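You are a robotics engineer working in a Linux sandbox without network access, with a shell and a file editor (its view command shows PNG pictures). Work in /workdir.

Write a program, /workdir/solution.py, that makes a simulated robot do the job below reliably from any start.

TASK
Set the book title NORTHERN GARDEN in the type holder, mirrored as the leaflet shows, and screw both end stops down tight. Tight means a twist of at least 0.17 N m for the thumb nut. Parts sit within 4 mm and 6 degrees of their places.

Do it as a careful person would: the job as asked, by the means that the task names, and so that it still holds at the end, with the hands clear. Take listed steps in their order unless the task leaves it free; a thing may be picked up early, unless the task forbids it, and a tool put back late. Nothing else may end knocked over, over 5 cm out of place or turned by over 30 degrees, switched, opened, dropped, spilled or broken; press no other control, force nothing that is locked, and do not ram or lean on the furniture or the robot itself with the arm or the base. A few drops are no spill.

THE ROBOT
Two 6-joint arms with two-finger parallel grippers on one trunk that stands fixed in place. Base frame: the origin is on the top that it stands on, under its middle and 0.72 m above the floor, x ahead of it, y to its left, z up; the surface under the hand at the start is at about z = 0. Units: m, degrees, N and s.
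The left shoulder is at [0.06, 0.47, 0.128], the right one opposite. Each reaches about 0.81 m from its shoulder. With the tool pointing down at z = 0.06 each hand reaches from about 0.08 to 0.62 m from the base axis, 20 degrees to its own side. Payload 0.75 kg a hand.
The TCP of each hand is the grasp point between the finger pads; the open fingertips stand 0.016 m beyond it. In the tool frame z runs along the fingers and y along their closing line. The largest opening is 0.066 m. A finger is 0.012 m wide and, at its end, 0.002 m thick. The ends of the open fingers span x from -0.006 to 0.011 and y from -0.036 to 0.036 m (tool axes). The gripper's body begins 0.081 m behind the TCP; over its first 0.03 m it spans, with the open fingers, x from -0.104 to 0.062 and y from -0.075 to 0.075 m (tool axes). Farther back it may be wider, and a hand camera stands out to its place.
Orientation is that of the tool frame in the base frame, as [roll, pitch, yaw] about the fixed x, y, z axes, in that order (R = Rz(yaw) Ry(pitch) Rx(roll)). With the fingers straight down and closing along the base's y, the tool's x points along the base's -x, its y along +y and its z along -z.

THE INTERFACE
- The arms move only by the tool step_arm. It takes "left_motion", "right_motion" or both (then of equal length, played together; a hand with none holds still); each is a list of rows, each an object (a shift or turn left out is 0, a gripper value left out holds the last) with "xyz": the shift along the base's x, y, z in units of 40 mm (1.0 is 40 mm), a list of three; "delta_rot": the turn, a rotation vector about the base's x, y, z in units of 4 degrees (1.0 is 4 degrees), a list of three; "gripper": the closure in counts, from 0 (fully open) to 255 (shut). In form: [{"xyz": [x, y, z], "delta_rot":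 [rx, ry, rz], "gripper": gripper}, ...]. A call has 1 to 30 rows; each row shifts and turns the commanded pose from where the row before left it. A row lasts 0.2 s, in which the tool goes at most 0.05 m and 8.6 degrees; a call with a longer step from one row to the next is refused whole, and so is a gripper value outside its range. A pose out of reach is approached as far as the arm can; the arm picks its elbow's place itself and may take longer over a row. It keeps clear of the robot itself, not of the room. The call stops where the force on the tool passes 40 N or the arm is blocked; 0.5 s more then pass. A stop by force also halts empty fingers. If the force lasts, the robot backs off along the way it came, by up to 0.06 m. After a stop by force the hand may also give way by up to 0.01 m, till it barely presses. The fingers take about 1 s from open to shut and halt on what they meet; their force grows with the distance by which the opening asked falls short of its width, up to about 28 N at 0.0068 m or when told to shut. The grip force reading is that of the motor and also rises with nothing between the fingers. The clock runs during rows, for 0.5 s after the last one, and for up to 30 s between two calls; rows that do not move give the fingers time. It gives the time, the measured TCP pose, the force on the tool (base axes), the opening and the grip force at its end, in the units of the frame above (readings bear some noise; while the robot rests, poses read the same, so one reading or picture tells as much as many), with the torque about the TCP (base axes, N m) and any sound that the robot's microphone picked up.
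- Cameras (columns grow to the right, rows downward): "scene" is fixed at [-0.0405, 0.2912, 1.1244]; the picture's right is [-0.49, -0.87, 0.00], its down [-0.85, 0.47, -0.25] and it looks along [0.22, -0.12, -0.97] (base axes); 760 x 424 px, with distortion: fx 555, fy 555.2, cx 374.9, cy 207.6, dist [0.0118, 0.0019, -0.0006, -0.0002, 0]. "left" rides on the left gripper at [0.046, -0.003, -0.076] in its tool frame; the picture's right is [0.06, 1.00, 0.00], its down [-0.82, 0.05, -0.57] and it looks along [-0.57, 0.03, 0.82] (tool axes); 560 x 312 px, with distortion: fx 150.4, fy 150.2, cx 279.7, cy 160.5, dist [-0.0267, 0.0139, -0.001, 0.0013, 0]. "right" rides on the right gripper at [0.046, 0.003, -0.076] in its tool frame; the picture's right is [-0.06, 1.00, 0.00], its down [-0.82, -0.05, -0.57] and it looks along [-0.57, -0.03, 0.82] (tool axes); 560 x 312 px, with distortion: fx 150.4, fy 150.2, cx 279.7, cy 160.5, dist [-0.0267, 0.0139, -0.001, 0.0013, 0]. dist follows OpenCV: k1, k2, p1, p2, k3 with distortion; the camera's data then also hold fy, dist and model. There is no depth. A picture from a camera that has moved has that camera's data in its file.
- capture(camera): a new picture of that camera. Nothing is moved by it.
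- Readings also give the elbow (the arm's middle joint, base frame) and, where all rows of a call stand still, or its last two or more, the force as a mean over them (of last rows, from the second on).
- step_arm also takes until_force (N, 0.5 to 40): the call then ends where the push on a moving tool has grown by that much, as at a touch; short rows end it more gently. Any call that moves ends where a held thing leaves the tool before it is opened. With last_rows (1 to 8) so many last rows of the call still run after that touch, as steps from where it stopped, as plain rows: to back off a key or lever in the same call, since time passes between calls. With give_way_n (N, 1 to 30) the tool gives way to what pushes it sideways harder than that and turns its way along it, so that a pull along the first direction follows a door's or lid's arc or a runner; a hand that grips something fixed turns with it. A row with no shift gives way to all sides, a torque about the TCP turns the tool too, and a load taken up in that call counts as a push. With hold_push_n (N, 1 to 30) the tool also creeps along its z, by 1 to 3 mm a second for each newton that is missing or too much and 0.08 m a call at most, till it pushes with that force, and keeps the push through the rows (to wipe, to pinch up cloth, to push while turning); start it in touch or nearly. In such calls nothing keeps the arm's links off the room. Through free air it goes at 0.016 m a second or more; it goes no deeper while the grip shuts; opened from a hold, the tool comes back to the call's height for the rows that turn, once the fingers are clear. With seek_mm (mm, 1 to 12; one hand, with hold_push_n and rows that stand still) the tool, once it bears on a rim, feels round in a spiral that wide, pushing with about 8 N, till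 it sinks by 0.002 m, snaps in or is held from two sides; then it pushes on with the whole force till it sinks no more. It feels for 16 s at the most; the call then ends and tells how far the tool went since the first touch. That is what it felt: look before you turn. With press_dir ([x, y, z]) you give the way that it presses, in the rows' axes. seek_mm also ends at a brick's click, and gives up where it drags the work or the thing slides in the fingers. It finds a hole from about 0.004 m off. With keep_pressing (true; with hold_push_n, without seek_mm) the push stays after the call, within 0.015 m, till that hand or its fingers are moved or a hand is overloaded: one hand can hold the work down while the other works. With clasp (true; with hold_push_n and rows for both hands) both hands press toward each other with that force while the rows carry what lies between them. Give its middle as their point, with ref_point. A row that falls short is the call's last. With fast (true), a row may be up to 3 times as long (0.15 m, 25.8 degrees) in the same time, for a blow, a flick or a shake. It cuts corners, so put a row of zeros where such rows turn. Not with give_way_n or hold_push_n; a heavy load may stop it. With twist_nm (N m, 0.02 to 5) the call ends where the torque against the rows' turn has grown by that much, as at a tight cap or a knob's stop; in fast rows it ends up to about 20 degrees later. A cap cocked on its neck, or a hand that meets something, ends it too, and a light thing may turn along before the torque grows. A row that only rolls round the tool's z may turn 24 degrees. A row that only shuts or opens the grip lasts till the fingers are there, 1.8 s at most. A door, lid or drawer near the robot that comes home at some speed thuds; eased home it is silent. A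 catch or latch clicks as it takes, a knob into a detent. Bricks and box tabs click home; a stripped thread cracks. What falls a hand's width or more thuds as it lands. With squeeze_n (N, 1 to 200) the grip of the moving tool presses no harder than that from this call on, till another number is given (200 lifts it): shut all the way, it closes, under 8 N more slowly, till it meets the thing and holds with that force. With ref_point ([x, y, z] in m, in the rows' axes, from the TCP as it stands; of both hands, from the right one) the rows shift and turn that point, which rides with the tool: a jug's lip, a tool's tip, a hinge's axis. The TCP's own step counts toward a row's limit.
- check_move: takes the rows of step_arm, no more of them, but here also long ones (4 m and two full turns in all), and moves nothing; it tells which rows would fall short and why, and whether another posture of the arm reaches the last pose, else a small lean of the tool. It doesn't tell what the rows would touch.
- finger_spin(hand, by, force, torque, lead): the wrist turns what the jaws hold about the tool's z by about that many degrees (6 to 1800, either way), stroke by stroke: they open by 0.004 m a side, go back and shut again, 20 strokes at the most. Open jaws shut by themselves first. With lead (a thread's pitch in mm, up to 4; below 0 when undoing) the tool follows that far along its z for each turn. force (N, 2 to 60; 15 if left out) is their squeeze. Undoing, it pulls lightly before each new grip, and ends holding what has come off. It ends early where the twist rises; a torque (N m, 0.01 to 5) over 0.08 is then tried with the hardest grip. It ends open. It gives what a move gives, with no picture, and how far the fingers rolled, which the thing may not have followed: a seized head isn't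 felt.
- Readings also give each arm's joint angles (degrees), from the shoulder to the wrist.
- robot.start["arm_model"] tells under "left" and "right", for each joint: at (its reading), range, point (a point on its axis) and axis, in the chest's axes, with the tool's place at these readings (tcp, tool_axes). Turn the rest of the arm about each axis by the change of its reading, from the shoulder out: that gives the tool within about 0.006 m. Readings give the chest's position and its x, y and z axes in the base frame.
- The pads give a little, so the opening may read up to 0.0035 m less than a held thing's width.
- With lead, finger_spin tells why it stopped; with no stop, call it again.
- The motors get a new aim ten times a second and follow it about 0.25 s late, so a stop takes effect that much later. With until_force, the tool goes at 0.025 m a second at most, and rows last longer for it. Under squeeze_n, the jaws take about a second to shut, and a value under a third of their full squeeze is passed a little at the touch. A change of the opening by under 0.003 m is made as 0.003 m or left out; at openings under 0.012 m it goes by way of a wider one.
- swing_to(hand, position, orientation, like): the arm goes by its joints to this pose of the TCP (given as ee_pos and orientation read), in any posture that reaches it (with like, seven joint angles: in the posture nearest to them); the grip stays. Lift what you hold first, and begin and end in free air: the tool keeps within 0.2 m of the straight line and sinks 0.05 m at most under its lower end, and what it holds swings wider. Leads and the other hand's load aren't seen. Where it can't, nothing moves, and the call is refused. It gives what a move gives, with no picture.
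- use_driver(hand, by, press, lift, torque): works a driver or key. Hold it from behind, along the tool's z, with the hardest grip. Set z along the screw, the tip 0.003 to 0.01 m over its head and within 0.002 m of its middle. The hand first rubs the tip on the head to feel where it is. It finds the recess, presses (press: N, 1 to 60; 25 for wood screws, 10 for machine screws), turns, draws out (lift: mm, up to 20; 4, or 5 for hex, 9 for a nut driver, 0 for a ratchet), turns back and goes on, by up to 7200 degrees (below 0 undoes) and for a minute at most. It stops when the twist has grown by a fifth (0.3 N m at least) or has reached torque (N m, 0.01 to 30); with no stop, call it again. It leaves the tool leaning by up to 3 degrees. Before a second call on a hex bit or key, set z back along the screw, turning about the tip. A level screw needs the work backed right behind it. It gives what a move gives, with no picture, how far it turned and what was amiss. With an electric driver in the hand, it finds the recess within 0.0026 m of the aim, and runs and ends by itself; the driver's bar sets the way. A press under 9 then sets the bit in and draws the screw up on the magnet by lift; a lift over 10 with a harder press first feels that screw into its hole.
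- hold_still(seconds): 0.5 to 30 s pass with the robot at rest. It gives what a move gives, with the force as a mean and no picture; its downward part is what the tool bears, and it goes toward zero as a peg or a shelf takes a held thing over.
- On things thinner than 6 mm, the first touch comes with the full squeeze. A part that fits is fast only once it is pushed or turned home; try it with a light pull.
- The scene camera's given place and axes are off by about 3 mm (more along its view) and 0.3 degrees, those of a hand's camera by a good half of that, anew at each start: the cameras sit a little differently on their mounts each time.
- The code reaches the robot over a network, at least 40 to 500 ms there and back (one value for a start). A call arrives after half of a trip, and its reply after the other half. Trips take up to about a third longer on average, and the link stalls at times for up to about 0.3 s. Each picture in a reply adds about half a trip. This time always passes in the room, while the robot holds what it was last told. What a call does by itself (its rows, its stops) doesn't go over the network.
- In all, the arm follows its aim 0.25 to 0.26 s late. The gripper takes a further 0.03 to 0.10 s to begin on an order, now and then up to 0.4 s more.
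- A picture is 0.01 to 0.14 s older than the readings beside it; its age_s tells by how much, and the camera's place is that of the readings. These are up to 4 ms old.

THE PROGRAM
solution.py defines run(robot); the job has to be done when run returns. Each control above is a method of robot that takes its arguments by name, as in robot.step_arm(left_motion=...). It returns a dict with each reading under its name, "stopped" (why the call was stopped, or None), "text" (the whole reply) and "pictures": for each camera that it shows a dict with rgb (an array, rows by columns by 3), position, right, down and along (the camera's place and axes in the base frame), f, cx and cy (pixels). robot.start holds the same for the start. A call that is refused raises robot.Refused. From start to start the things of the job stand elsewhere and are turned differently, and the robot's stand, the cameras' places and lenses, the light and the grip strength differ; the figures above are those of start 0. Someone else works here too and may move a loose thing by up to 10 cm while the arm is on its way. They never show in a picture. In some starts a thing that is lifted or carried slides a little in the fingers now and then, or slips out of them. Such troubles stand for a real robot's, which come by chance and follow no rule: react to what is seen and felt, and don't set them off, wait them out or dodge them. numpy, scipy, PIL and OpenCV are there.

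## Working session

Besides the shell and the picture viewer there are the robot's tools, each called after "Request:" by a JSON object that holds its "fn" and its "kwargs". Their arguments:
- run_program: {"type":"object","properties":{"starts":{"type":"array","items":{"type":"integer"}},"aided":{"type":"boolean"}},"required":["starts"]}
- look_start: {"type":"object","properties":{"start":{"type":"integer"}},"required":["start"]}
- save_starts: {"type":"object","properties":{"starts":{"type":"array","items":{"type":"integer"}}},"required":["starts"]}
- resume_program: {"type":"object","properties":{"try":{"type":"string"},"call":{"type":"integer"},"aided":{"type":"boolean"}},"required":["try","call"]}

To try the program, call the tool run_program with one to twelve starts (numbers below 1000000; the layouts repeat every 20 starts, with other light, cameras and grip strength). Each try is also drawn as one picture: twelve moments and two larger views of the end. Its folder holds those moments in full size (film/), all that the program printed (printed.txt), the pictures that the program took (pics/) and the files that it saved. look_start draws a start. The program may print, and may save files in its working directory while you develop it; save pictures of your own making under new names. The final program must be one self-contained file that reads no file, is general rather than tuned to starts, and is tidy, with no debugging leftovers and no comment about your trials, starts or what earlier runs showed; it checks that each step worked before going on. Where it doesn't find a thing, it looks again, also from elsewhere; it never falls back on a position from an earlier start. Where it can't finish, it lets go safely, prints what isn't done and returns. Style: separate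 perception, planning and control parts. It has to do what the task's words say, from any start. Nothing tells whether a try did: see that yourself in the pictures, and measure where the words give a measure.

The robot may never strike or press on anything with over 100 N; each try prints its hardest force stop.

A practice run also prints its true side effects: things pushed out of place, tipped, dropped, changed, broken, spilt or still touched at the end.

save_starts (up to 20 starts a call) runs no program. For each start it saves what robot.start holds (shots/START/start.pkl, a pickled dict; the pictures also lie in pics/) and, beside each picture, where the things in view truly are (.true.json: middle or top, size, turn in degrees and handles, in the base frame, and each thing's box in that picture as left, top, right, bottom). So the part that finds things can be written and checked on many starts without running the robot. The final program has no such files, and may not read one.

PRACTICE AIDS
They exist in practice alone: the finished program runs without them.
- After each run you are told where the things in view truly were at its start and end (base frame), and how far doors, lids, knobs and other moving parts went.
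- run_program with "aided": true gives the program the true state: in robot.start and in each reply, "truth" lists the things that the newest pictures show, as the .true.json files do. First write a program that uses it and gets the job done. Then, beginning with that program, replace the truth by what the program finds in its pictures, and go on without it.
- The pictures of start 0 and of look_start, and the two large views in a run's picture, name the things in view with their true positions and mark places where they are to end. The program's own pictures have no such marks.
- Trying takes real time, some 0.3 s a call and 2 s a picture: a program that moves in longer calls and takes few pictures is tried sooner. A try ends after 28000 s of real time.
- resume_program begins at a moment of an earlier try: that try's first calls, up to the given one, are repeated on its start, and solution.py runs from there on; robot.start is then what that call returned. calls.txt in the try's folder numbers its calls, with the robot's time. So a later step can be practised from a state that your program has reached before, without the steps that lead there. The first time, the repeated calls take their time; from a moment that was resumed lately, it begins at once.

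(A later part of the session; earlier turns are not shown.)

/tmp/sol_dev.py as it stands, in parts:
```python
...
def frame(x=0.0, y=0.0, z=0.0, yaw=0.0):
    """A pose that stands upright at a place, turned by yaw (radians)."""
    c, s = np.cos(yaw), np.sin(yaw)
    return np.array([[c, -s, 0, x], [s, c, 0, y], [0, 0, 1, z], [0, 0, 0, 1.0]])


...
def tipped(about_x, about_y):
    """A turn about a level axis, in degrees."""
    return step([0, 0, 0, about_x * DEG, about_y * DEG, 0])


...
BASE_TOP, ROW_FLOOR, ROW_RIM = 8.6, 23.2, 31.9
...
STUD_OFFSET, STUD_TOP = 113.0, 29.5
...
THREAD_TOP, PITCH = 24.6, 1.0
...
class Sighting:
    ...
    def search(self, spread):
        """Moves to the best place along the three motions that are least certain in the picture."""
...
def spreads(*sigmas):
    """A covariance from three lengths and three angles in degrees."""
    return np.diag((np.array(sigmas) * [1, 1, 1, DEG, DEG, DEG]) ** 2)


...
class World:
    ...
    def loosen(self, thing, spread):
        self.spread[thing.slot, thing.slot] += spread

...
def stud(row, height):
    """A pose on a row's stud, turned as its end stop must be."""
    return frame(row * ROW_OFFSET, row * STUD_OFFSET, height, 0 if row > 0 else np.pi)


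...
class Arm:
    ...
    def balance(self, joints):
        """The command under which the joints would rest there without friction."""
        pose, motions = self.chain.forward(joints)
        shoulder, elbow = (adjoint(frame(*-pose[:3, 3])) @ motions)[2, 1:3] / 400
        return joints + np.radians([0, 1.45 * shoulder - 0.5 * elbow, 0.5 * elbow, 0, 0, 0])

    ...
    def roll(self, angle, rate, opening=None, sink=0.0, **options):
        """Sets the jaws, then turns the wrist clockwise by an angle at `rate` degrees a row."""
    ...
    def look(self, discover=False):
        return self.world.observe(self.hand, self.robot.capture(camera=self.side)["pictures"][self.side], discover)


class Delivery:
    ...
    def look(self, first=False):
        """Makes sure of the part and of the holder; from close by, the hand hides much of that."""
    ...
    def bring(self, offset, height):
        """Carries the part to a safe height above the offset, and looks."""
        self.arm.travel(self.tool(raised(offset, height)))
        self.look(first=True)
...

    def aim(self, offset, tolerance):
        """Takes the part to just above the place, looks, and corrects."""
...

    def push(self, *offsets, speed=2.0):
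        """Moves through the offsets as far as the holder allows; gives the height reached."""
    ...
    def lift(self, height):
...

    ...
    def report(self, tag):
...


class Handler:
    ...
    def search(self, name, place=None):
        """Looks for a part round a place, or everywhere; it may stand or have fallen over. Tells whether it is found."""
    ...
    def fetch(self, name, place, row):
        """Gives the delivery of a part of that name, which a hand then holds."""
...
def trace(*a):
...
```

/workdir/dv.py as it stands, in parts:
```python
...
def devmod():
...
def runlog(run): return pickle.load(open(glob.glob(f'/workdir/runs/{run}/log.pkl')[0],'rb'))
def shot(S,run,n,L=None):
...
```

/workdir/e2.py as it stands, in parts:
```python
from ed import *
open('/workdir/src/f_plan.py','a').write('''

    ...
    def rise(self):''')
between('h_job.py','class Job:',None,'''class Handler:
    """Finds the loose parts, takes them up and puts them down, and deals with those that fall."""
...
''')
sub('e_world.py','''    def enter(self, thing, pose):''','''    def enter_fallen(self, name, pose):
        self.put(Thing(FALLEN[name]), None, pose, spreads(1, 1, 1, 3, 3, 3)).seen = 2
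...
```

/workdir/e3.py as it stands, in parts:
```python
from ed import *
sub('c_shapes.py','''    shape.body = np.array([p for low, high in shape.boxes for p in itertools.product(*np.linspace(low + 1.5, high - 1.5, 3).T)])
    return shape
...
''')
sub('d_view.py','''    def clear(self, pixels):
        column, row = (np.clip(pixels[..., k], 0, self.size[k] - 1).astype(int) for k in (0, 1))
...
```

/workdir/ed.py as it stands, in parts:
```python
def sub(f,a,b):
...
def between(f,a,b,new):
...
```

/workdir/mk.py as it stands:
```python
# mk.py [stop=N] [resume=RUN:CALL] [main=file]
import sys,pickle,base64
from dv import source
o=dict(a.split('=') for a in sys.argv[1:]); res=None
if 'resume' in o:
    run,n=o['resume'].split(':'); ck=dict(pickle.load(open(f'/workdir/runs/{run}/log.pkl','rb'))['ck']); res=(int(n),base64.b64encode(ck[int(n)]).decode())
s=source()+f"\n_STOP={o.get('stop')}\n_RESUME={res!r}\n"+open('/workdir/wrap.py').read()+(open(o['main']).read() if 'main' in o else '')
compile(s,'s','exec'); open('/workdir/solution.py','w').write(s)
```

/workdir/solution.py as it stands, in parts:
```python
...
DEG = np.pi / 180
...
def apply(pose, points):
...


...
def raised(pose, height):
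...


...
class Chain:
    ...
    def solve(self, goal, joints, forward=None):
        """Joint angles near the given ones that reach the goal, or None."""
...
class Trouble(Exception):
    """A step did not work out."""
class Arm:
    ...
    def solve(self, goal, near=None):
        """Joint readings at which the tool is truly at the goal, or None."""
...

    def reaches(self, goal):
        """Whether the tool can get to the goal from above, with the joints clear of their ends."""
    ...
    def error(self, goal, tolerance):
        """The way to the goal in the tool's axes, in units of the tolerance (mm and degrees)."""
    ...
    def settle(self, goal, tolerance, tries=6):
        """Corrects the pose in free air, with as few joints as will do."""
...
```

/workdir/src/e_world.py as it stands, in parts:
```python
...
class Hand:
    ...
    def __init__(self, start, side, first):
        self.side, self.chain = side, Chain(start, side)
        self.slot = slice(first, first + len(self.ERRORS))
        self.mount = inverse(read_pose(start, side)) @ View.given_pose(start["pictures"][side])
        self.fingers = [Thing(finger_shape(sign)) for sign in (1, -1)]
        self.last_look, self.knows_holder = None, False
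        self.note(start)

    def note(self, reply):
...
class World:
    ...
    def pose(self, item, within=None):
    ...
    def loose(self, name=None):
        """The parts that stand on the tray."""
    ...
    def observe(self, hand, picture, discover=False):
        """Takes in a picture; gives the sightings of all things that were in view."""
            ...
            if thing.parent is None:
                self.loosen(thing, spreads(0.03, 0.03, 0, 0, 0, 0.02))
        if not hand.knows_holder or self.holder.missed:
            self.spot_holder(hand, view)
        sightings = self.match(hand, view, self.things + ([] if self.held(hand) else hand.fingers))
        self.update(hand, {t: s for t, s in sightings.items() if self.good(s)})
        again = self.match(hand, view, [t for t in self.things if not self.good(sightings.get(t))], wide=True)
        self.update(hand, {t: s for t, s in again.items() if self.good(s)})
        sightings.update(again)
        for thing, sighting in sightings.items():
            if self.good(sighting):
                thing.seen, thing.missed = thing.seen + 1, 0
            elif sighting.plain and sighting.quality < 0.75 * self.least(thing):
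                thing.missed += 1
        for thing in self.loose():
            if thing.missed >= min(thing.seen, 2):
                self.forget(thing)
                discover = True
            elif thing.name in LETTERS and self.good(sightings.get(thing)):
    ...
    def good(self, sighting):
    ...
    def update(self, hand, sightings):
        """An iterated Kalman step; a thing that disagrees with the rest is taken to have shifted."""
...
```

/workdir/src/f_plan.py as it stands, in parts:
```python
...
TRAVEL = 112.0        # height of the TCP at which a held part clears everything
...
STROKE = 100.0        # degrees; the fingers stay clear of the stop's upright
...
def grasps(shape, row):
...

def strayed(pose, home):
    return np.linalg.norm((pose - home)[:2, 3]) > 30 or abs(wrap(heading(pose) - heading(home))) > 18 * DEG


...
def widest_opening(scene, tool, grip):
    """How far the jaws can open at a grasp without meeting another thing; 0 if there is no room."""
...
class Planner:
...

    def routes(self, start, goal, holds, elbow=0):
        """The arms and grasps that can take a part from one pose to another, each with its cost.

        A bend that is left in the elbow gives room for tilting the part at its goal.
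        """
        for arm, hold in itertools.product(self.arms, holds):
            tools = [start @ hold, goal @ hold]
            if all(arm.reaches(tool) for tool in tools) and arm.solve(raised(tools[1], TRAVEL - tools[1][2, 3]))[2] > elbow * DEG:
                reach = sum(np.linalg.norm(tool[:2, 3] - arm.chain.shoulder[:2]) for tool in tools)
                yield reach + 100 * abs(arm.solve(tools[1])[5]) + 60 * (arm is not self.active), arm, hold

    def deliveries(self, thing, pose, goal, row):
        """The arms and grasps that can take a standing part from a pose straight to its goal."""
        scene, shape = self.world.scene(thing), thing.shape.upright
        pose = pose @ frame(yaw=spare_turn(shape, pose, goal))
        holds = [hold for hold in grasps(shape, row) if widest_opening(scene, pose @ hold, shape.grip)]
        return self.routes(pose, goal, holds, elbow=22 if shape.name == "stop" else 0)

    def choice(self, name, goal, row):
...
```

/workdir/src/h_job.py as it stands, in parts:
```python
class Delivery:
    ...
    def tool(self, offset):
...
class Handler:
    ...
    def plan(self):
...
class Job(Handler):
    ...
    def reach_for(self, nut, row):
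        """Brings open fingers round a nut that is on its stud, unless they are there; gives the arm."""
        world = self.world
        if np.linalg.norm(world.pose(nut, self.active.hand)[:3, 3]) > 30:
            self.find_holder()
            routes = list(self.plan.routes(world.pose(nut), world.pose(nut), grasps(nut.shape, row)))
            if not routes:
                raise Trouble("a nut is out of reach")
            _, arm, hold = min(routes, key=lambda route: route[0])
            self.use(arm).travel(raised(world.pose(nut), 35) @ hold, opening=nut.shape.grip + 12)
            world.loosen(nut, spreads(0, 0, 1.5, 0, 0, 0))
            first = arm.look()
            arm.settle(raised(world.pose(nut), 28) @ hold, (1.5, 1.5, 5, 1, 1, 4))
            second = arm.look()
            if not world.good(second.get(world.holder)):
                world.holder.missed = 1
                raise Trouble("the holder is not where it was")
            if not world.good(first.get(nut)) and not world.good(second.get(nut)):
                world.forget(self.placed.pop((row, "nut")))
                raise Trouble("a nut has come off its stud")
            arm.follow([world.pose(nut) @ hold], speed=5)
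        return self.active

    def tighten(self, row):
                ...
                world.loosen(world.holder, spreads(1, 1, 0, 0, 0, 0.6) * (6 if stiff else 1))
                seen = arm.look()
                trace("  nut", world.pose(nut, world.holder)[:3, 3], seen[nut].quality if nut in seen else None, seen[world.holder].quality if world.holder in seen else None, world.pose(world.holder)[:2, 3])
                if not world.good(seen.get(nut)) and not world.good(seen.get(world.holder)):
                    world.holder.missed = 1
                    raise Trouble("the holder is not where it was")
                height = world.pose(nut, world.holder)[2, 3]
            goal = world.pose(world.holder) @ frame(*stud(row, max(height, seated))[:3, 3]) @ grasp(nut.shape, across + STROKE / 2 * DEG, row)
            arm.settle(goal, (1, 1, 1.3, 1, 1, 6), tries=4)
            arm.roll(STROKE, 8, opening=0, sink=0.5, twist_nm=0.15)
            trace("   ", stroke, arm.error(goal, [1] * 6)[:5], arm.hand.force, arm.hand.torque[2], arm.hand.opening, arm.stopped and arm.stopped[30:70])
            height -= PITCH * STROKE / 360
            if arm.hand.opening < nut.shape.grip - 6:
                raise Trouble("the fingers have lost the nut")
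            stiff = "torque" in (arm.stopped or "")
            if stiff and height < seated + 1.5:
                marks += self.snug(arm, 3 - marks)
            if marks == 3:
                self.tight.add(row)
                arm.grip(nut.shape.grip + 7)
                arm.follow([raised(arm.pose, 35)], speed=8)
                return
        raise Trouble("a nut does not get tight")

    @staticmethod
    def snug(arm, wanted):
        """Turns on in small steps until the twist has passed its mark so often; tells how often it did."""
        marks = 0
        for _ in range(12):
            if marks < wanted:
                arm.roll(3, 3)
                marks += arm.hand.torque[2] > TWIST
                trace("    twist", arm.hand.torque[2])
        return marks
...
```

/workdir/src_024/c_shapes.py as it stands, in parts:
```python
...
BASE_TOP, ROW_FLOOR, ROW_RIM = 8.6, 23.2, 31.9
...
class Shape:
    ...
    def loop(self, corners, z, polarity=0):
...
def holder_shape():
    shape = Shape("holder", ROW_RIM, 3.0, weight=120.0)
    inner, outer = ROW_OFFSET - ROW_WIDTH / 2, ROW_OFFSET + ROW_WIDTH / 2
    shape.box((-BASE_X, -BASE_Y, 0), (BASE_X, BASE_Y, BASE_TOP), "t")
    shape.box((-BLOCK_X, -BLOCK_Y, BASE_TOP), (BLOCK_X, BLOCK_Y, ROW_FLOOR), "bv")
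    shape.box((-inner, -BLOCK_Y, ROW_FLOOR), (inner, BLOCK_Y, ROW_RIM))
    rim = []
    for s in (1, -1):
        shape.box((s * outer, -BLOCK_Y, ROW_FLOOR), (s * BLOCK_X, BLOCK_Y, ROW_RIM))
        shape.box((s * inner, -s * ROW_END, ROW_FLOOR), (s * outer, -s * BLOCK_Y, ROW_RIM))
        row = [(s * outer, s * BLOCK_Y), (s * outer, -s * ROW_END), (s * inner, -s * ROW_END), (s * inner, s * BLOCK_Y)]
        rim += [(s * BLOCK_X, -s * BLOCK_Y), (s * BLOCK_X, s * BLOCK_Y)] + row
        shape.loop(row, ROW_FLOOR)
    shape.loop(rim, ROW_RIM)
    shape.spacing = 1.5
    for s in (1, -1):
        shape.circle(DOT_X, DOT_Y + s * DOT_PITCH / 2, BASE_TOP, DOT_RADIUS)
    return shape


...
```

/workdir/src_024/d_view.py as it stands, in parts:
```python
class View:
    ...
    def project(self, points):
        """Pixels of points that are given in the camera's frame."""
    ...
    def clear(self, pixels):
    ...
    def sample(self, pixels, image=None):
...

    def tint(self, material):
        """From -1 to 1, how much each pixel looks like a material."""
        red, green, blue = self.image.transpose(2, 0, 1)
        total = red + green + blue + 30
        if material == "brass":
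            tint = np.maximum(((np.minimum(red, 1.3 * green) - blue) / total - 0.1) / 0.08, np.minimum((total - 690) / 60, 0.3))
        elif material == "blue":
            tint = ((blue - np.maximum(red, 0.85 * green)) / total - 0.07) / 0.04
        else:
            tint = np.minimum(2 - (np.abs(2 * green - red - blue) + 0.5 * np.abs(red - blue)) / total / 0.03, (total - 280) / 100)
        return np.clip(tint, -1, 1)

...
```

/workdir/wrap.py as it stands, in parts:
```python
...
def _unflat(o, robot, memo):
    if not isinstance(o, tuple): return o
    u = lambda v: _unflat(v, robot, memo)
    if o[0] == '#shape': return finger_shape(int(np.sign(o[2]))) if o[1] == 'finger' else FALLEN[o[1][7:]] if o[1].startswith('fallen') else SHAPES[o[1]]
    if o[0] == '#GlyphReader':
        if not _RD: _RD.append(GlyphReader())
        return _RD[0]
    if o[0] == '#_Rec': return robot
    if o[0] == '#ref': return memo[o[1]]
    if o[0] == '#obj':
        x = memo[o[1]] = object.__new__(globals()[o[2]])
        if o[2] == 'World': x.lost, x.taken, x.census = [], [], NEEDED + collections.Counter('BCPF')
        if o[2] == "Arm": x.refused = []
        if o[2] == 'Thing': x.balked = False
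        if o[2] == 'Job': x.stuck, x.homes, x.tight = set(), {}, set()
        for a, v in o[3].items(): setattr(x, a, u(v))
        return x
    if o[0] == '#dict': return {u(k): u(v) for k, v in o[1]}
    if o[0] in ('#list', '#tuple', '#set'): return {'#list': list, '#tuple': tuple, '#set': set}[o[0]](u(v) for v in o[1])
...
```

View /workdir/v/a.png

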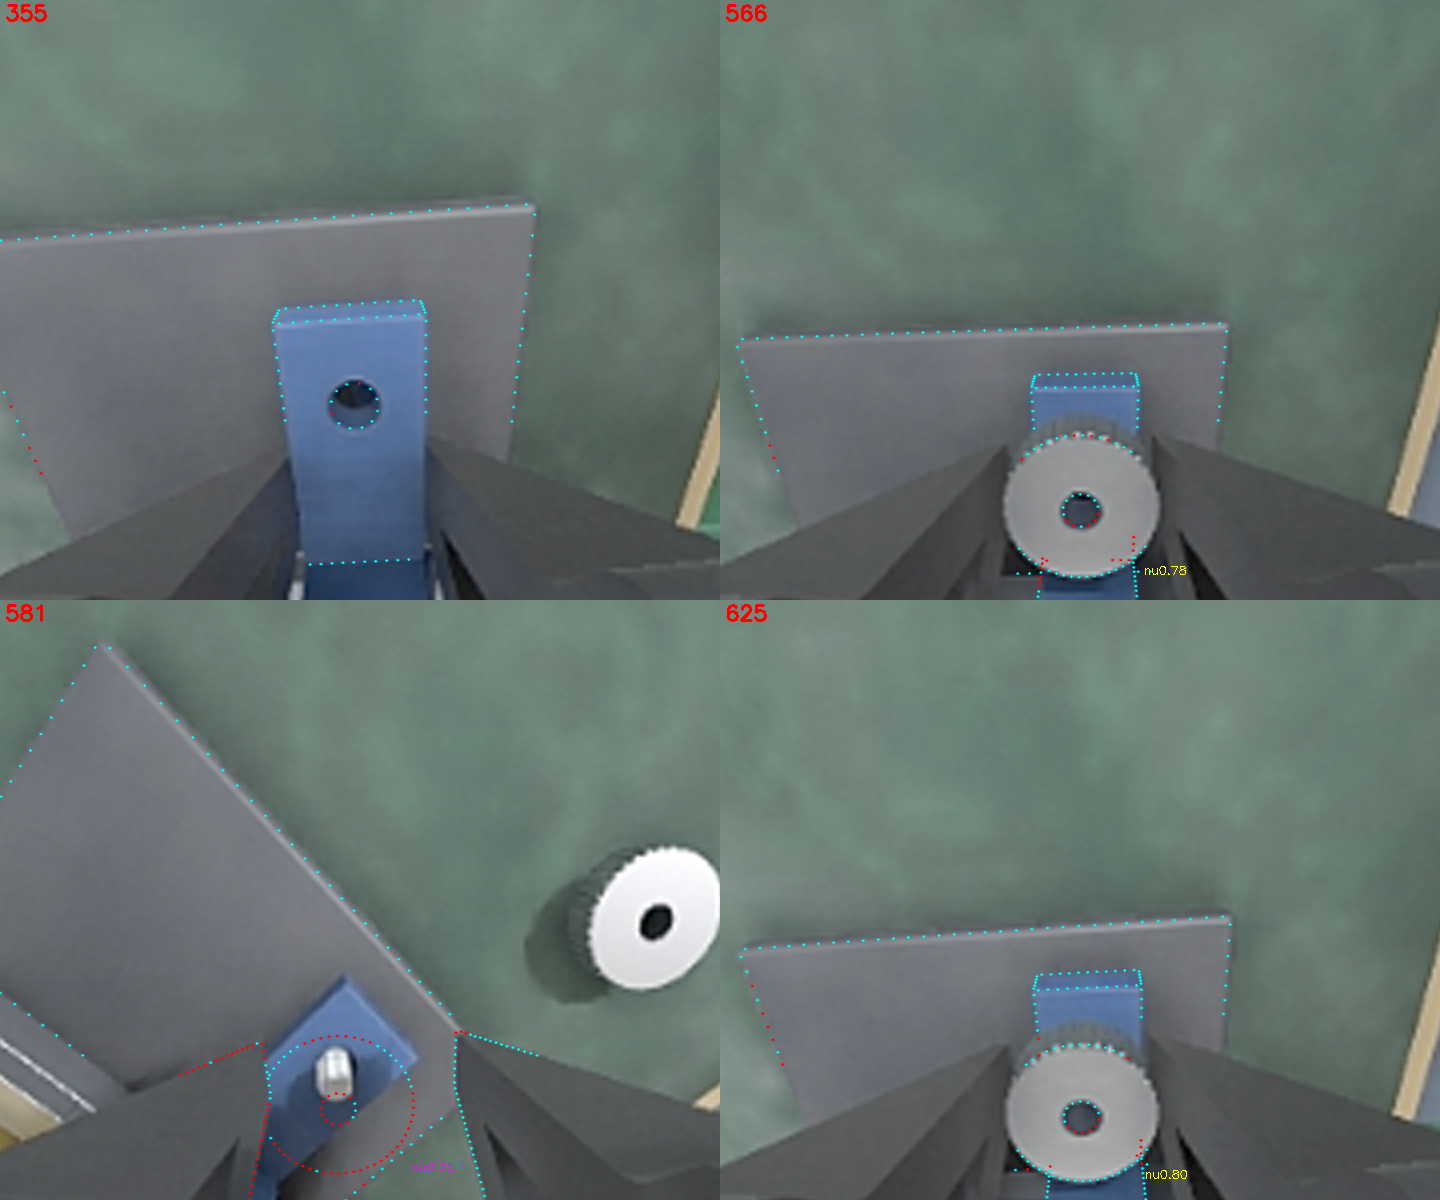

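```bash
cd /workdir; cat > ns.py <<'EOF'
import re,glob,sys
import numpy as np
kind=sys.argv[1]
for d in sorted(sum((glob.glob(f'runs/{r}_start*') for r in sys.argv[2:]),[])):
    on=False; out=''
    for l in open(d+'/trace.txt'):
        m=re.search(r'--- (\S+) (left|right)',l)
        if '---' in l or 'checkpoint' in l:
            if on and out: print(d[5:],side,out)
            out=''; on=bool(m and m[1]==kind); side=m and m[2][0]
        if not on: continue
        v=[float(x) for x in re.findall(r'-?\d+\.\d*',l)]
        if 'aimed' in l: out+=f' | a({v[0]:.1f},{v[1]:.1f})'
        if 'pushed' in l: out+=f' ({v[0]:.1f},{v[1]:.1f},{v[2]:.1f};{v[8]:.0f})'
        if 'TROUBLE' in l: out+=' T'
    if on and out: print(d[5:],side,out)
EOF
python ns.py nut 018 019 024 025 | cut -c1-260; python ns.py stop 025 | cut -c1-260
```

```text
018_start21 l  | a(0.4,-0.2) (-0.1,-0.4,2.6;3) (-0.5,-0.9,-0.6;13)
018_start23 l  | a(-0.2,-0.5) (0.8,-0.8,4.1;1) (-0.3,-0.5,-0.7;6)
018_start25 l  | a(-0.4,-0.1) (0.2,0.2,2.6;2) (0.3,0.4,-1.7;8)
018_start26 l  | a(0.0,0.0) (-0.0,-0.1,2.5;2) (-0.6,-0.6,-1.7;7)
018_start27 l  | a(0.4,-0.1) (-0.8,1.0,3.6;11) (-0.9,-0.4,-1.0;4)
018_start28 l  | a(-0.3,0.4) (-0.3,-0.1,2.7;3) (-0.5,-1.5,-1.8;8)
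018_start31 l  | a(-0.1,-0.1) (-0.4,0.3,1.7;2) (-0.5,-0.4,-1.1;8)
019_start27 l  | a(0.4,0.9) (-0.7,0.1,1.4;2) (-1.2,-0.2,-1.4;12)
019_start27 r  | a(0.0,0.4) (1.3,0.4,1.9;1) (0.8,0.3,-0.1;13)
024_start20 l  | a(-0.3,-0.0) (-0.1,-0.1,2.5;3) (-0.4,-1.1,-1.5;2)
024_start20 r  T
024_start20 r  | a(0.3,-0.4) (1.2,-0.1,3.7;-1) (0.4,0.1,-0.5;2)
024_start21 l  T
024_start21 l  | a(0.3,-0.5) (-1.0,0.5,4.5;10) (-0.3,-0.6,2.7;1) | a(-0.0,-0.5) (-0.7,0.7,4.7;4) (-0.6,0.4,4.2;16) | a(-0.5,-0.1) (0.9,0.7,4.5;3) (1.1,0.5,4.3;18) | a(0.1,-0.9) (-0.8,-0.5,2.8;2) (-0.4,-1.2,-0.3;8)
024_start23 l  | a(0.2,-0.3) (-0.2,0.6,3.5;14) (-1.1,-0.4,-1.2;1)
024_start23 r  T
024_start23 r  | a(0.4,0.2) (1.0,-0.1,2.4;2) (1.3,0.3,-0.5;13)
024_start24 l  T
024_start24 l  | a(0.2,-0.2) (-0.7,-0.1,1.1;2) (-0.3,-0.1,-1.8;10)
024_start24 r  | a(0.1,0.0) (-1.1,1.5,4.1;8) (-0.6,3.0,3.5;12) | a(0.1,0.2) (-0.3,0.6,3.2;2) (0.7,0.5,-1.1;7)
024_start25 l  T
024_start25 l  | a(0.3,-0.6) (-0.2,0.2,2.3;2) (-0.4,-0.1,-1.3;8)
024_start25 r  T
024_start25 r  | a(0.4,0.2) (0.4,0.9,3.1;2) (0.5,-0.3,-1.5;6)
024_start28 l  T
024_start28 l  | a(0.3,0.1) (0.3,-0.1,3.2;0) (0.9,-0.2,2.5;11) | a(0.2,0.1) (-0.3,-0.9,1.3;2) (-0.0,-1.5,0.4;2)
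025_start38 l  | a(0.0,-0.3) (-0.1,-0.5,2.2;3) (-0.3,-0.7,-1.5;12)
025_start38 r  | a(-0.6,-0.2) (-0.7,0.0,2.0;3) (-1.2,-0.4,-0.9;10)
025_start39 l  | a(0.0,-0.3) (-1.1,1.4,3.1;11) (-0.0,-0.1,-1.5;5)
025_start39 r  | a(-0.1,0.3) (-0.0,-0.2,3.6;6) (0.2,0.3,3.5;11) | a(-0.1,0.0) (0.3,0.5,3.6;1) (0.3,1.1,2.8;5) | a(-0.2,0.3) (-0.7,-0.1,2.5;7) (-1.0,1.3,-0.4;2)
025_start41 l  | a(-0.0,-0.1) (-0.0,-0.0,3.3;4) (-0.2,-0.6,-1.1;9)
025_start41 r  | a(0.2,-0.4) (-0.5,0.4,2.0;3) (0.1,0.8,-1.2;15)
025_start42 l  | a(0.0,-0.1) (-0.9,0.1,3.4;10) (-0.5,-0.4,3.4;9) | a(-0.4,-0.2) (-0.2,-0.6,3.1;3) (-0.5,-1.7,-1.5;8)
025_start42 r  | a(0.3,-0.1) (-0.1,-1.4,3.4;14) (0.2,-0.9,2.1;14) | a(0.3,-0.4) (-0.6,-1.4,3.1;8) (-0.3,-1.0,2.1;16) | a(0.3,0.2) (-0.6,-0.6,2.9;5) (-0.7,-0.4,2.9;14) | a(0.1,-0.0) (-0.2,-0.7,2.6;2) (-0.2,-1.1,1.0;14)
025_start42 r  | a(1.3,-0.3) | a(0.2,0.0) (-0.4,-3.1,3.9;9) (-0.1,-1.8,3.1;14) | a(-0.1,0.3) (-0.2,-0.7,3.6;12) (0.1,-0.3,3.0;12) | a(-0.0,-0.8) (-0.5,-1.2,3.5;8) (-0.4,-0.7,3.2;15) | a(0.5,-0.0) (1.0,-0.4,2.8;9) (1.0,-0.4,2.7;14) | a(-0.9,0.1) (-0.2,0.6,2.7;-
025_start43 l  | a(0.4,-0.2) (-0.6,0.8,3.4;10) (-0.3,-0.4,0.2;2)
025_start43 r  | a(0.1,0.3) (-0.1,0.5,2.5;2) (-0.5,0.7,-0.1;13)
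025_start44 l  | a(-0.1,-0.1) (-0.0,-0.8,3.0;1) (-1.2,-0.7,-2.1;5)
025_start44 r  | a(0.2,0.3) (-0.1,-0.4,3.2;3) (-0.3,-1.1,-0.6;12)
025_start45 l  | a(0.3,0.1) (-0.4,-0.1,2.2;2) (-0.4,0.1,-1.7;12)
025_start45 r  | a(-0.1,-0.0) (-0.8,-0.3,2.7;3) (-0.8,-0.2,0.4;9)
025_start46 l  | a(-0.1,-0.1) (0.7,-1.8,3.8;0) (-0.0,-1.3,-1.1;8)
025_start46 r  | a(-0.2,0.2) (0.3,0.5,3.8;9) (0.5,0.8,3.6;16) | a(-0.4,-0.1) (0.2,1.6,3.8;1) (0.4,2.0,3.6;18) | a(0.1,0.8) (-0.6,-0.1,3.6;10) (-2.0,0.5,-1.4;9)
025_start47 l  | a(0.0,-0.6) (-0.2,1.0,3.1;6) (0.2,-0.3,-1.9;5)
025_start47 r  | a(1.1,0.8) | a(0.3,-0.1) (0.1,0.2,3.5;9) (0.1,1.1,3.2;14) | a(-0.3,0.4) (0.5,2.9,3.0;7) (0.8,4.0,2.4;14) | a(0.2,-0.9) (0.6,-0.3,2.2;10) (0.4,0.9,1.7;17)
025_start48 l  | a(-0.1,0.3) (-0.3,0.6,3.3;8) (-0.2,-0.6,-0.6;3)
025_start48 r  | a(0.0,-0.3) (0.5,-1.1,3.7;7) (0.7,-0.6,3.5;17) | a(-0.2,-0.2) (0.0,-1.0,3.6;14) (0.3,-0.6,3.2;17) | a(-0.0,0.8) (-0.6,-0.6,3.1;16) (-1.1,0.8,-1.6;9)
025_start49 l  | a(-0.1,-0.1) (1.2,1.1,3.7;3) (1.5,0.9,3.4;15) | a(0.3,0.2) (-0.8,0.9,3.3;11) (-0.6,0.7,2.9;17) | a(-0.1,0.7) (0.3,1.0,2.9;12) (0.4,0.8,2.9;13) | a(-0.4,-0.2) (-1.1,-0.5,2.0;-0) (-1.1,-0.6,-0.9;2)
025_start49 r  | a(0.4,0.1) (-0.0,-1.0,4.8;14) (0.6,0.8,2.4;1) | a(-0.3,-0.1) (-1.1,-0.8,5.2;12) (-1.1,-0.6,5.2;15) | a(0.4,0.9) (0.1,0.2,1.5;2) (0.1,0.7,0.5;15)
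025_start38 l  | a(0.1,0.6) (-1.6,0.7,18.4;3) (-0.8,-0.3,3.5;-1) (-0.9,-0.3,-0.3;8)
025_start38 r  | a(0.5,0.5) (-0.5,-0.2,18.2;3) (0.2,-0.1,5.5;1) (0.4,-0.1,0.1;2)
025_start39 l  | a(0.2,-0.1) (-0.3,0.4,17.0;2) (-0.7,0.6,4.5;0) (-0.6,-0.2,-0.4;2)
025_start39 r  | a(-0.5,-0.1) (0.7,-0.1,18.6;3) (1.1,-0.5,4.3;0) (1.4,-0.3,-0.5;6)
025_start41 l  | a(-0.1,0.2) (-0.3,0.1,16.5;2) (-0.7,0.1,2.9;0) (-0.4,-1.2,-0.8;6)
025_start41 r  | a(-0.3,0.2) (0.4,2.7,18.6;8) (0.3,-0.8,8.4;4) (0.6,-0.9,6.8;3) (-0.7,-1.0,7.0;1) (-0.1,-0.6,5.8;1) (0.5,-0.4,1.0;4)
025_start42 l  | a(-0.3,0.6) (0.3,-0.5,17.6;2) (-0.1,-1.4,4.5;1) (-0.2,-0.9,-0.0;2)
025_start42 r  | a(0.1,-0.2) (-1.0,0.1,18.7;10) (-2.5,-2.4,15.8;16) (-2.7,-2.5,15.7;16) (-3.2,-2.3,15.4;16) (-2.8,-2.4,15.3;15) T
025_start42 r  | a(0.2,0.0) (-1.2,1.1,18.4;9) (-1.4,-2.5,14.9;16) (1.2,-1.7,4.9;1) (0.9,-1.2,0.0;3)
025_start43 l  | a(0.3,0.7) (-0.3,-1.2,18.0;2) (0.5,-0.5,3.3;0) (-0.1,-0.9,-1.2;6)
025_start43 r  | a(-0.2,-0.1) (-0.0,-0.1,18.5;11) (1.1,-0.7,5.4;1) (1.5,-0.7,0.1;6)
025_start44 l  | a(-0.6,0.8) (-0.3,-0.3,17.0;2) (-0.1,-0.3,3.7;0) (-0.6,-0.4,-0.9;2)
025_start44 r  | a(-0.4,0.5) (-0.4,0.2,16.1;4) (0.9,1.1,2.5;-1) (0.4,0.7,0.6;7)
025_start45 l  | a(0.4,-0.1) (-0.5,0.4,17.7;2) (-0.2,-0.5,3.9;-1) (-0.6,-0.3,-1.8;2)
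025_start45 r  | a(0.5,0.4) (0.4,1.6,18.2;13) (0.3,-0.4,3.6;-0) (0.4,-0.5,-0.1;8)
025_start46 l  | a(-0.3,0.8) (-0.1,0.3,19.1;13) (0.3,-0.9,17.0;4) (-0.4,-0.3,3.8;-0) (-0.0,-0.6,-0.3;8)
025_start46 r  | a(-0.3,0.4) (-0.2,-0.7,19.1;12) (-0.7,-1.3,18.8;14) | a(0.2,0.1) (-0.2,0.8,19.0;10) (-0.4,0.5,18.8;14) | a(-0.5,0.5) (-0.3,0.5,18.8;14) (-0.5,-0.1,18.2;14) | a(-0.5,-0.3) (1.8,0.1,14.7;1) (1.8,0.4,3.1;-1) (1.8,0.1,0.5;12)
025_start47 l  | a(-0.0,0.5) (-0.3,0.1,17.5;2) (0.9,0.2,4.3;-1) (-0.3,0.5,-0.8;2)
025_start47 r  | a(0.4,0.8) (-0.4,1.4,18.5;7) (-1.5,-1.7,16.7;15) (1.7,-1.1,7.4;3) (0.5,-0.2,5.3;0) (1.0,0.4,-0.9;4)
025_start48 l  T
025_start48 l  | a(-0.4,0.3) (-0.7,1.0,18.6;11) (-0.9,-0.1,2.3;-0) (-0.8,-0.4,-1.4;10)
025_start48 r  | a(0.0,0.4) (0.4,-0.8,16.9;2) (0.9,-0.5,3.7;-0) (0.5,-0.8,0.1;10)
025_start49 l  | a(-0.4,0.8) (0.0,-0.7,19.2;6) (-0.4,-0.2,15.6;2) (-0.3,-0.7,5.0;2) (-0.0,-1.0,-0.9;3)
025_start49 r  | a(0.1,0.2) (0.3,-0.7,17.3;2) (0.4,-0.7,4.7;1) (0.3,-0.7,-1.1;7)
```

```bash
cd /workdir; grep -l seek_mm *.py runs/*/solution.py | head; python st.py 025_start47 595 640 | grep -A14 -m1 "1.7 " | head -5; n=$(grep -n "checkpoint" runs/025_start42/trace.txt | tail -8); echo "$n"; grep -B2 -A22 "pushed \[ *0.4  *0.9  *1.7" runs/025_start47/trace.txt | cut -c1-120; cat > /tmp/e.py <<'EOF'
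from ed import *
# white balance
sub('d_view.py','''    def tint(self, material):''','''    def colours(self, relative, points):
        """The colours at those of a thing's points that are in view."""
        pixels = self.project(apply(relative, points))
        return self.sample(pixels[None])[0][self.clear(pixels)]

    def tint(self, material):''')
sub('c_shapes.py','''    shape.loop(rim, ROW_RIM)
''','''    shape.loop(rim, ROW_RIM)
    shape.face = [(x, y, ROW_RIM) for x in (-37, 0, 37) for y in range(-70, 71, 10)]
''')
sub('e_world.py','''        self.last_look, self.knows_holder = None, False
''','''        self.last_look, self.knows_holder = None, False
        self.greys = []    # how this camera shows the holder's steel
''')
sub('e_world.py','''        sightings.update(again)
''','''        sightings.update(again)
        self.balance_colours(hand, view, sightings.get(self.holder))
''')
sub('e_world.py','''    @staticmethod
    def least(thing):''','''    def balance_colours(self, hand, view, holder):
        """Takes the camera's colour cast out of a picture."""
        if self.good(holder) and len(hand.greys) < 150:
            hand.greys += [colour / colour.mean() for colour in view.colours(holder.relative, holder.shape.face) if 40 < colour.max() < 245]
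        if len(hand.greys) > 5:
            view.image /= np.median(hand.greys, axis=0)

    @staticmethod
    def least(thing):''')
# leeway
between('f_plan.py','    def routes(','    def deliveries','''    def routes(self, name, start, goal, holds):
        """The arms and grasps that can take a part from one pose to another, each with its cost."""
        for arm, hold in itertools.product(self.arms, holds):
            tools = [start @ hold, goal @ hold]
            if all(arm.reaches(tool) for tool in tools):
                joints = arm.solve(raised(tools[1], TRAVEL - tools[1][2, 3]))
                reach = sum(np.linalg.norm(tool[:2, 3] - arm.chain.shoulder[:2]) for tool in tools)
                if has_leeway(name, joints):
                    yield reach + 100 * abs(joints[5]) + 60 * (arm is not self.active), arm, hold

''')
sub('f_plan.py','''        holds = [hold for hold in grasps(shape, row) if widest_opening(scene, pose @ hold, shape.grip)]
        return self.routes(pose, goal, holds, elbow=22 if shape.name == "stop" else 0)
''','''        holds = [hold for hold in grasps(shape, row) if widest_opening(scene, pose @ hold, shape.grip)]
        return self.routes(shape.name, pose, goal, holds)
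''')
sub('f_plan.py','''def strayed(''','''def has_leeway(name, joints):
    """Whether the joints leave room to tilt a stop, or to turn a nut to and fro."""
    return {"stop": joints[2] > 22 * DEG, "nut": abs(joints[5]) < (160 - STROKE / 2) * DEG}.get(name, True)


def strayed(''')
sub('h_job.py','self.plan.routes(world.pose(nut),','self.plan.routes(nut.name, world.pose(nut),')
sub('h_job.py','''            arm.settle(goal, (1, 1, 1.3, 1, 1, 6), tries=4)
''','''            arm.settle(goal, (1, 1, 1.3, 1, 1, 6), tries=4)
            if np.abs(arm.error(goal, (4, 4, 5, 4, 4, 20))).max() > 1:
                raise Trouble("the hand does not get round the nut")
''')
EOF
PYTHONPATH=. python /tmp/e.py; sed -i "s/        if o\[2\] == 'Thing': x.balked = False/        if o[2] == 'Thing': x.balked = False\n        if o[2] == 'Hand': x.greys = []/" wrap.py; export OMP_NUM_THREADS=1 OPENBLAS_NUM_THREADS=1; cat > rp.py <<'EOF'
# rp.py RUN... : replay the survey's pictures through the current perception
from dv import *
S=devmod()
for run in sys.argv[1:]:
    L=runlog(run); W=None; end=L['ck'][1][0]; mp={}
    for e in L['log']:
        if e['n']>end: break
        if e['name']=='capture':
            W0,side,p,e=shot(S,run,e['n'],L)
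            if W is None: W=W0
            W.hands[side].note(e['r']) if side+'_ee_pos' in e['r'] else None
            W.observe(W.hands[side],p,True)
        elif W is not None:
            for h in W.hands.values(): h.note(e['r'])
    c=S.collections.Counter(t.name for t in W.loose()); want=S.NEEDED+S.collections.Counter('BCPF')
    print(run,'missing',dict(want-c),'extra',dict(c-want),'least seen',sorted((t.seen,t.name) for t in W.loose())[:3],[np.median(h.greys,0).round(2) for h in W.hands.values()],flush=True)
EOF
python rp.py 025_start40 023_start32 025_start43
```

```text
[620] nut [-20.3 -113. 22. ] 0.88 0.71 [221.7 17.1]
[624] 6 [-2. -0.3 0.4 -1.8 1.8] [0. -2.4 5.9] 0.02 23.50
[626] 7 [-2.9 -0.5 0.2 -1.7 1.8] [-2. -5.5 4.6] 0.03 23.30
[631] 8 [-2.8 -0.2 0.5 -1.3 0.2] [-1.3 -0.4 -1.2] 0.03 23.80
[633] nut [-20.1 -113.1 21.3] 0.88 0.70 [222. 17.2]
252:[359] checkpoint 746.30
272:[403] checkpoint
286:[429] checkpoint 935.70
341:[534] checkpoint 1134.70
364:[579] checkpoint 1217.70
368:[585] checkpoint 1228.70
370:[592] checkpoint
399:[656] checkpoint 1349.00
[586]   aimed [ 0.2 -0.9  7.3 -0.4 -0.1  0.1] [ 0.1  0.  -0.3]
[587]   pushed [ 0.6 -0.3  2.2 -0.1  0.1  0.1] [ 0.5  0.  10.3]
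[588]   pushed [ 0.4  0.9  1.7  0.5 -0.2  0.2] [ 0.4 -1.5 16.7]
[590] checkpoint 1183.50
[592]   nut [ -20.5 -113.2   24.4] 0.86 0.65 [221.5  15.6]
[597]     0 [-2.3 -0.9 -0.1  0.4  2.3] [-2.4 -6.9 11. ] 0.07 23.30
[600]     1 [-3.9 -1.3 -1.1  0.3  1. ] [-2.  -2.1 11.6] 0.06 23.30
[606]     2 [-4.5 -1.3 -0.7 -0.4  0.7] [0.  2.3 7. ] 0.03 23.80
[608]   nut [ -20.4 -112.9   23. ] 0.88 0.62 [221.5  16.7]
[611]     3 [-3.3 -0.5 -2.1 -0.9  1.7] [-1.3  1.5 10.5] 0.10 23.50
[614]     4 [-2.9 -0.5 -0.7 -0.5  1.1] [-2.1 -3.4  9. ] 0.05 23.30
[618]     5 [-3.2 -0.5 -0.6 -1.   1.3] [-1.6 -3.8  7. ] 0.08 23.80
[620]   nut [ -20.3 -113.    22. ] 0.88 0.71 [221.7  17.1]
[624]     6 [-2.  -0.3  0.4 -1.8  1.8] [ 0.  -2.4  5.9] 0.02 23.50
[626]     7 [-2.9 -0.5  0.2 -1.7  1.8] [-2.  -5.5  4.6] 0.03 23.30
[631]     8 [-2.8 -0.2  0.5 -1.3  0.2] [-1.3 -0.4 -1.2] 0.03 23.80
[633]   nut [ -20.1 -113.1   21.3] 0.88 0.70 [222.   17.2]
[635]     9 [-2.1 -0.8  0.6 -1.9  0.6] [1.2 2.6 2.2] 0.01 23.50
[637]     10 [-2.9 -0.9  0.8 -1.9  0.4] [0.8 0.5 4.3] 0.07 23.30
[639]     11 [-2.5 -0.8  0.9 -1.9  0.4] [-1.  -0.4  0.5] 0.07 23.80
[641]   nut [ -20.  -113.2   20.3] 0.88 0.75 [221.9  17.6]
[645]     12 [-2.8 -0.3 -0.3 -2.6  0.8] [-1.2  0.1  4.5] 0.07 23.80
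[647]     13 [-3.  -0.2 -0.5 -2.8  0.8] [-0.4 -0.3  0.3] 0.04 23.30
[650]     14 [-2.   0.1 -0.3 -2.6  1. ] [-0.2 -0.5  2.3] 0.02 23.80
[652]   nut [ -19.9 -113.3   19.5] 0.90 0.73 [221.9  17.5]
025_start40 missing {} extra {} least seen [(3, ' '), (3, 'E'), (3, 'G')] [array([1.01, 1.  , 0.99], dtype=float32), array([1.1 , 0.98, 0.92], dtype=float32)]
023_start32 missing {} extra {} least seen [(2, 'N'), (3, ' '), (3, 'E')] [array([1., 1., 1.], dtype=float32), array([0.92, 1.01, 1.07], dtype=float32)]
025_start43 missing {} extra {} least seen [(2, 'R'), (3, ' '), (3, 'C')] [array([1.  , 0.99, 1.01], dtype=float32), array([1.03, 1.  , 0.97], dtype=float32)]
```

```bash
cd /workdir; cat > m7.py <<'EOF'

def _main(job, robot):
    row=-1; world=job.world
    d = job.fetch("nut", frame(*stud(row, THREAD_TOP)[:3,3]), row); arm=d.arm
    top = STUD_TOP - THREAD_TOP
    d.bring(frame(z=top+2), 20)
    for k,(x,y) in enumerate([(0,0),(1.5,0),(0,1.5),(-1.5,0),(0,-1.5),(0,0)]):
        trace('== try',x,y)
        d.aim(frame(x,y,top+2), (0.4,0.4,1,1,1,4))
        d.push(frame(x,y,top-1.5), speed=1)
        t=arm.reply['time']
        arm.note(robot.step_arm(**{arm.side+'_motion':[{"xyz":[0,0,0]}]*3}, hold_push_n=8, seek_mm=4))
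        trace(arm.reply['time']-t, [l for l in arm.reply['text'].split('\n') if not l.startswith(('left_','right_','chest','time'))])
        d.report('sought')
        arm.note(robot.step_arm(**{arm.side+'_motion':[{"xyz":[0,0,0]}]*3})); d.report('held')
        world.loosen(world.holder, spreads(0.5, 0.5, 0, 0, 0, 0.25)); world.loosen(d.thing, spreads(0.1, 0.5, 0.5, 1, 2, 0.3))
        d.look(); d.report('seen')
        arm.command=arm.balance(arm.hand.joints)
        d.lift(top+5); d.report('lifted'); d.lift(top+5); d.report('lifted')
EOF
python mk.py resume=025_start42:534 main=m7.py
```

```text
(no output)
```

Request:
{"fn": "resume_program", "kwargs": {"try": "025_start42", "call": 534}}

```text
start 42: the program ran to its end; ended at 1184 s after 24 calls; force stops 0; side effects: none; picture: runs/026_start42/film.png
truly, at the start (base frame, m): type holder middle [0.22, 0.015, 0.024], turned -90.0 degrees; brass letter middle [0.175, 0.2, 0.02], turned -90.0 degrees; brass letter middle [0.175, -0.22, 0.02], turned -90.0 degrees; brass letter middle [0.175, 0.35, 0.02], turned -90.0 degrees; brass letter middle [0.175, -0.17, 0.02], turned -90.0 degrees; brass letter middle [0.175, -0.32, 0.02], turned -90.0 degrees; brass letter middle [0.305, 0.25, 0.02], turned -90.0 degrees; brass letter middle [0.24, 0.3, 0.02], turned -90.0 degrees; brass letter middle [0.24, 0.35, 0.02], turned -90.0 degrees; blank spacer middle [0.24, 0.2, 0.018], turned -90.0 degrees; brass letter middle [0.175, -0.27, 0.02], turned -90.0 degrees; brass letter middle [0.305, 0.2, 0.02], turned -90.0 degrees; brass letter middle [0.305, -0.22, 0.02], turned -90.0 degrees; brass letter middle [0.24, -0.17, 0.02], turned -90.0 degrees; brass letter middle [0.24, -0.27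, 0.02], turned -90.0 degrees; brass letter middle [0.24, -0.32, 0.02], turned -90.0 degrees
truly, at the end (base frame, m): type holder middle [0.219, 0.015, 0.024], turned -90.0 degrees; brass letter middle [0.199, 0.059, 0.043], turned -90.0 degrees; brass letter middle [0.24, 0.008, 0.043], turned -90.0 degrees; brass letter middle [0.24, 0.024, 0.043], turned -90.0 degrees; brass letter middle [0.198, 0.043, 0.043], turned -90.0 degrees; brass letter middle [0.24, 0.057, 0.043], turned -91.0 degrees; brass letter middle [0.24, 0.075, 0.043], turned -91.0 degrees; blank spacer middle [0.198, -0.044, 0.041], turned -90.0 degrees; brass letter middle [0.199, -0.027, 0.043], turned -90.0 degrees; brass letter middle [0.198, -0.009, 0.043], turned -90.0 degrees; brass letter middle [0.199, 0.009, 0.043], turned -90.0 degrees; brass letter middle [0.199, 0.026, 0.043], turned -90.0 degrees; brass letter middle [0.24, 0.041, 0.043], turned -90.0 degrees; blank spacer middle [0.199, 0.076, 0.041], turned -90.0 degrees; end stop middle [0.239, 0.113, 0.032], turned -89.0 degrees; end stop middle [0.199, -0.083, 0.033], turned 89.0 degrees
ack (most recent call last):
  File "solution.py", line 2343, in run
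    (_main(job, rec) if '_main' in globals() else job.run())
     ~~~~~^^^^^^^^^^
  File "solution.py", line 2356, in _main
    d.aim(frame(x,y,top+2), (0.4,0.4,1,1,1,4))
    ~~~~~^^^^^^^^^^^^^^^^^^^^^^^^^^^^^^^^^^^^^
  File "solution.py", line 1755, in aim
    self.look()
    ~~~~~~~~~^^
  File "solution.py", line 1736, in look
    self.check_grip()
    ~~~~~~~~~~~~~~~^^
  File "solution.py", line 1732, in check_grip
    raise Trouble("a part slipped out of the fingers")
<run_path>.Trouble: a part slipped out of the fingers
```

```bash
cd /workdir; cut -c1-420 runs/026_start42/trace.txt | head -40
```

```text
[534] --- nut right [323.8 -96.8]
[537]   see 0.89
[539]   see 0.84
[540]   grasp [ 0.1  0.   0.7 -0.1  0.   0.2] [0.7 0.6 2. ]
[541]   width 23.80 24.50
[543]   look ho0.85 nu0.81 [-1.1  0.3 -0.1  0.2 -0.1  0. ]
[544] == try 0 0
[546]   look ho0.84 nu0.83 [-1.3  0.3  0.1  0.8 -0.5 -0.1]
[551]   aimed [ 0.1  0.6  7.7  0.8 -0.3  0.1] [-0.3  0.4 -0.2]
[552]   pushed [ 0.1  0.5  3.9  0.1  0.1 -0.2] [-1.6 -4.3 -1.1]
[553] 8.20 ["right joints allow a turn about the tool's z of: [190.0, -150.0]", 'the right tool went since the first touch: [-0.0004, -0.0002, -0.0039]', 'stopped in row 3 (right hand): it sank and bears again, or is held from two sides; the commanded pose is now the measured one']
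[553]   sought [-0.5  2.6 -2.5  0.7 -0.1 -0.1] [-0.9 -1.4  0.8] stopped in row 3 (right hand): it sank and bears again, or is held from two sides; the commanded pose is now the measured one
[554]   held [-0.6  2.6 -2.5  0.8 -0.  -0.1] [ 0.2 -1.5 -1.2]
[555]   look ho0.86 nu0.80 [-1.3  0.3  0.2 -0.2 -0.7  0.3]
[555]   seen [-0.2  1.  -2.3  1.1  1.  -0.5] [ 0.2 -1.5 -1.2]
[556]   lifted [-1.1  0.5  0.8  0.   1.4 -0.4] [  1.7   2.9 -17.8]
[557]   lifted [-1.2 -0.9  4.5 -0.5  1.6 -0.4] [  1.6   2.4 -17.4]
[557] == try 1.50 0
[558] Traceback (most recent call last):
  File "solution.py", line 2343, in run
    (_main(job, rec) if '_main' in globals() else job.run())
     ~~~~~^^^^^^^^^^
  File "solution.py", line 2356, in _main
    d.aim(frame(x,y,top+2), (0.4,0.4,1,1,1,4))
    ~~~~~^^^^^^^^^^^^^^^^^^^^^^^^^^^^^^^^^^^^^
  File "solution.py", line 1755, in aim
    self.look()
    ~~~~~~~~~^^
  File "solution.py", line 1736, in look
    self.check_grip()
    ~~~~~~~~~~~~~~~^^
  File "solution.py", line 1732, in check_grip
    raise Trouble("a part slipped out of the fingers")
<run_path>.Trouble: a part slipped out of the fingers
```

```bash
cd /workdir; cat > m7.py <<'EOF'

def _seek(d, robot):
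    arm=d.arm; t=arm.reply['time']; world=d.world
    arm.note(robot.step_arm(**{arm.side+'_motion':[{"xyz":[0,0,0]}]*3}, hold_push_n=8, seek_mm=4))
    trace(arm.reply['time']-t, [l[-110:] for l in arm.reply['text'].split('\n') if 'went' in l], (arm.stopped or 'NOT STOPPED')[30:110]); arm.stopped=None
    d.report('sought')
    world.loosen(world.holder, spreads(0.5, 0.5, 0, 0, 0, 0.25)); world.loosen(d.thing, spreads(0.1, 0.5, 0.5, 1, 2, 0.3))
    d.look(); d.report('seen'); trace('holder', world.pose(world.holder)[:2,3])
def _main(job, robot):
    row=-1; world=job.world
    if (row,'stop') in job.placed:
        d = job.fetch("nut", frame(*stud(row, THREAD_TOP)[:3,3]), row); arm=d.arm
        top = STUD_TOP - THREAD_TOP
        d.bring(frame(z=top+2), 20)
        for k,(x,y) in enumerate([(1.5,0),(0,1.5),(-1.5,0),(0,-1.5),(0,-1),(0,0)]):
            trace('== try',x,y)
            d.aim(frame(x,y,top+2), (0.4,0.4,1,1,1,4))
            d.push(frame(x,y,top-1.5), speed=1)
            _seek(d, robot)
            arm.roll(-45, 8, sink=-1.5); d.report('unscrewed')
            d.lift(top+5); d.report('lifted')
    else:
        d = job.fetch("stop", stud(row, BASE_TOP), row); top = STUD_TOP - BASE_TOP
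        def at(x, back, height, tilt=0, yaw=0): return frame(x, back, height, yaw * DEG) @ tipped(-tilt, 0)
        d.bring(at(0, 0, top + 3, 4), 17)
        for k,(x,y) in enumerate([(0,0.3),(1.8,0),(0,2),(-1.8,0),(0,-1.8),(0,0.3)]):
            trace('== try',x,y)
            d.aim(at(x, y, top + 3, 4), (0.6, 0.5, 1.5, 1, 1, 0.5))
            d.push(at(x, y, top - 3, 4))
            _seek(d, robot)
            d.lift(top+6); d.report('lifted')
EOF
python mk.py resume=025_start42:534 main=m7.py
```

```text
(no output)
```

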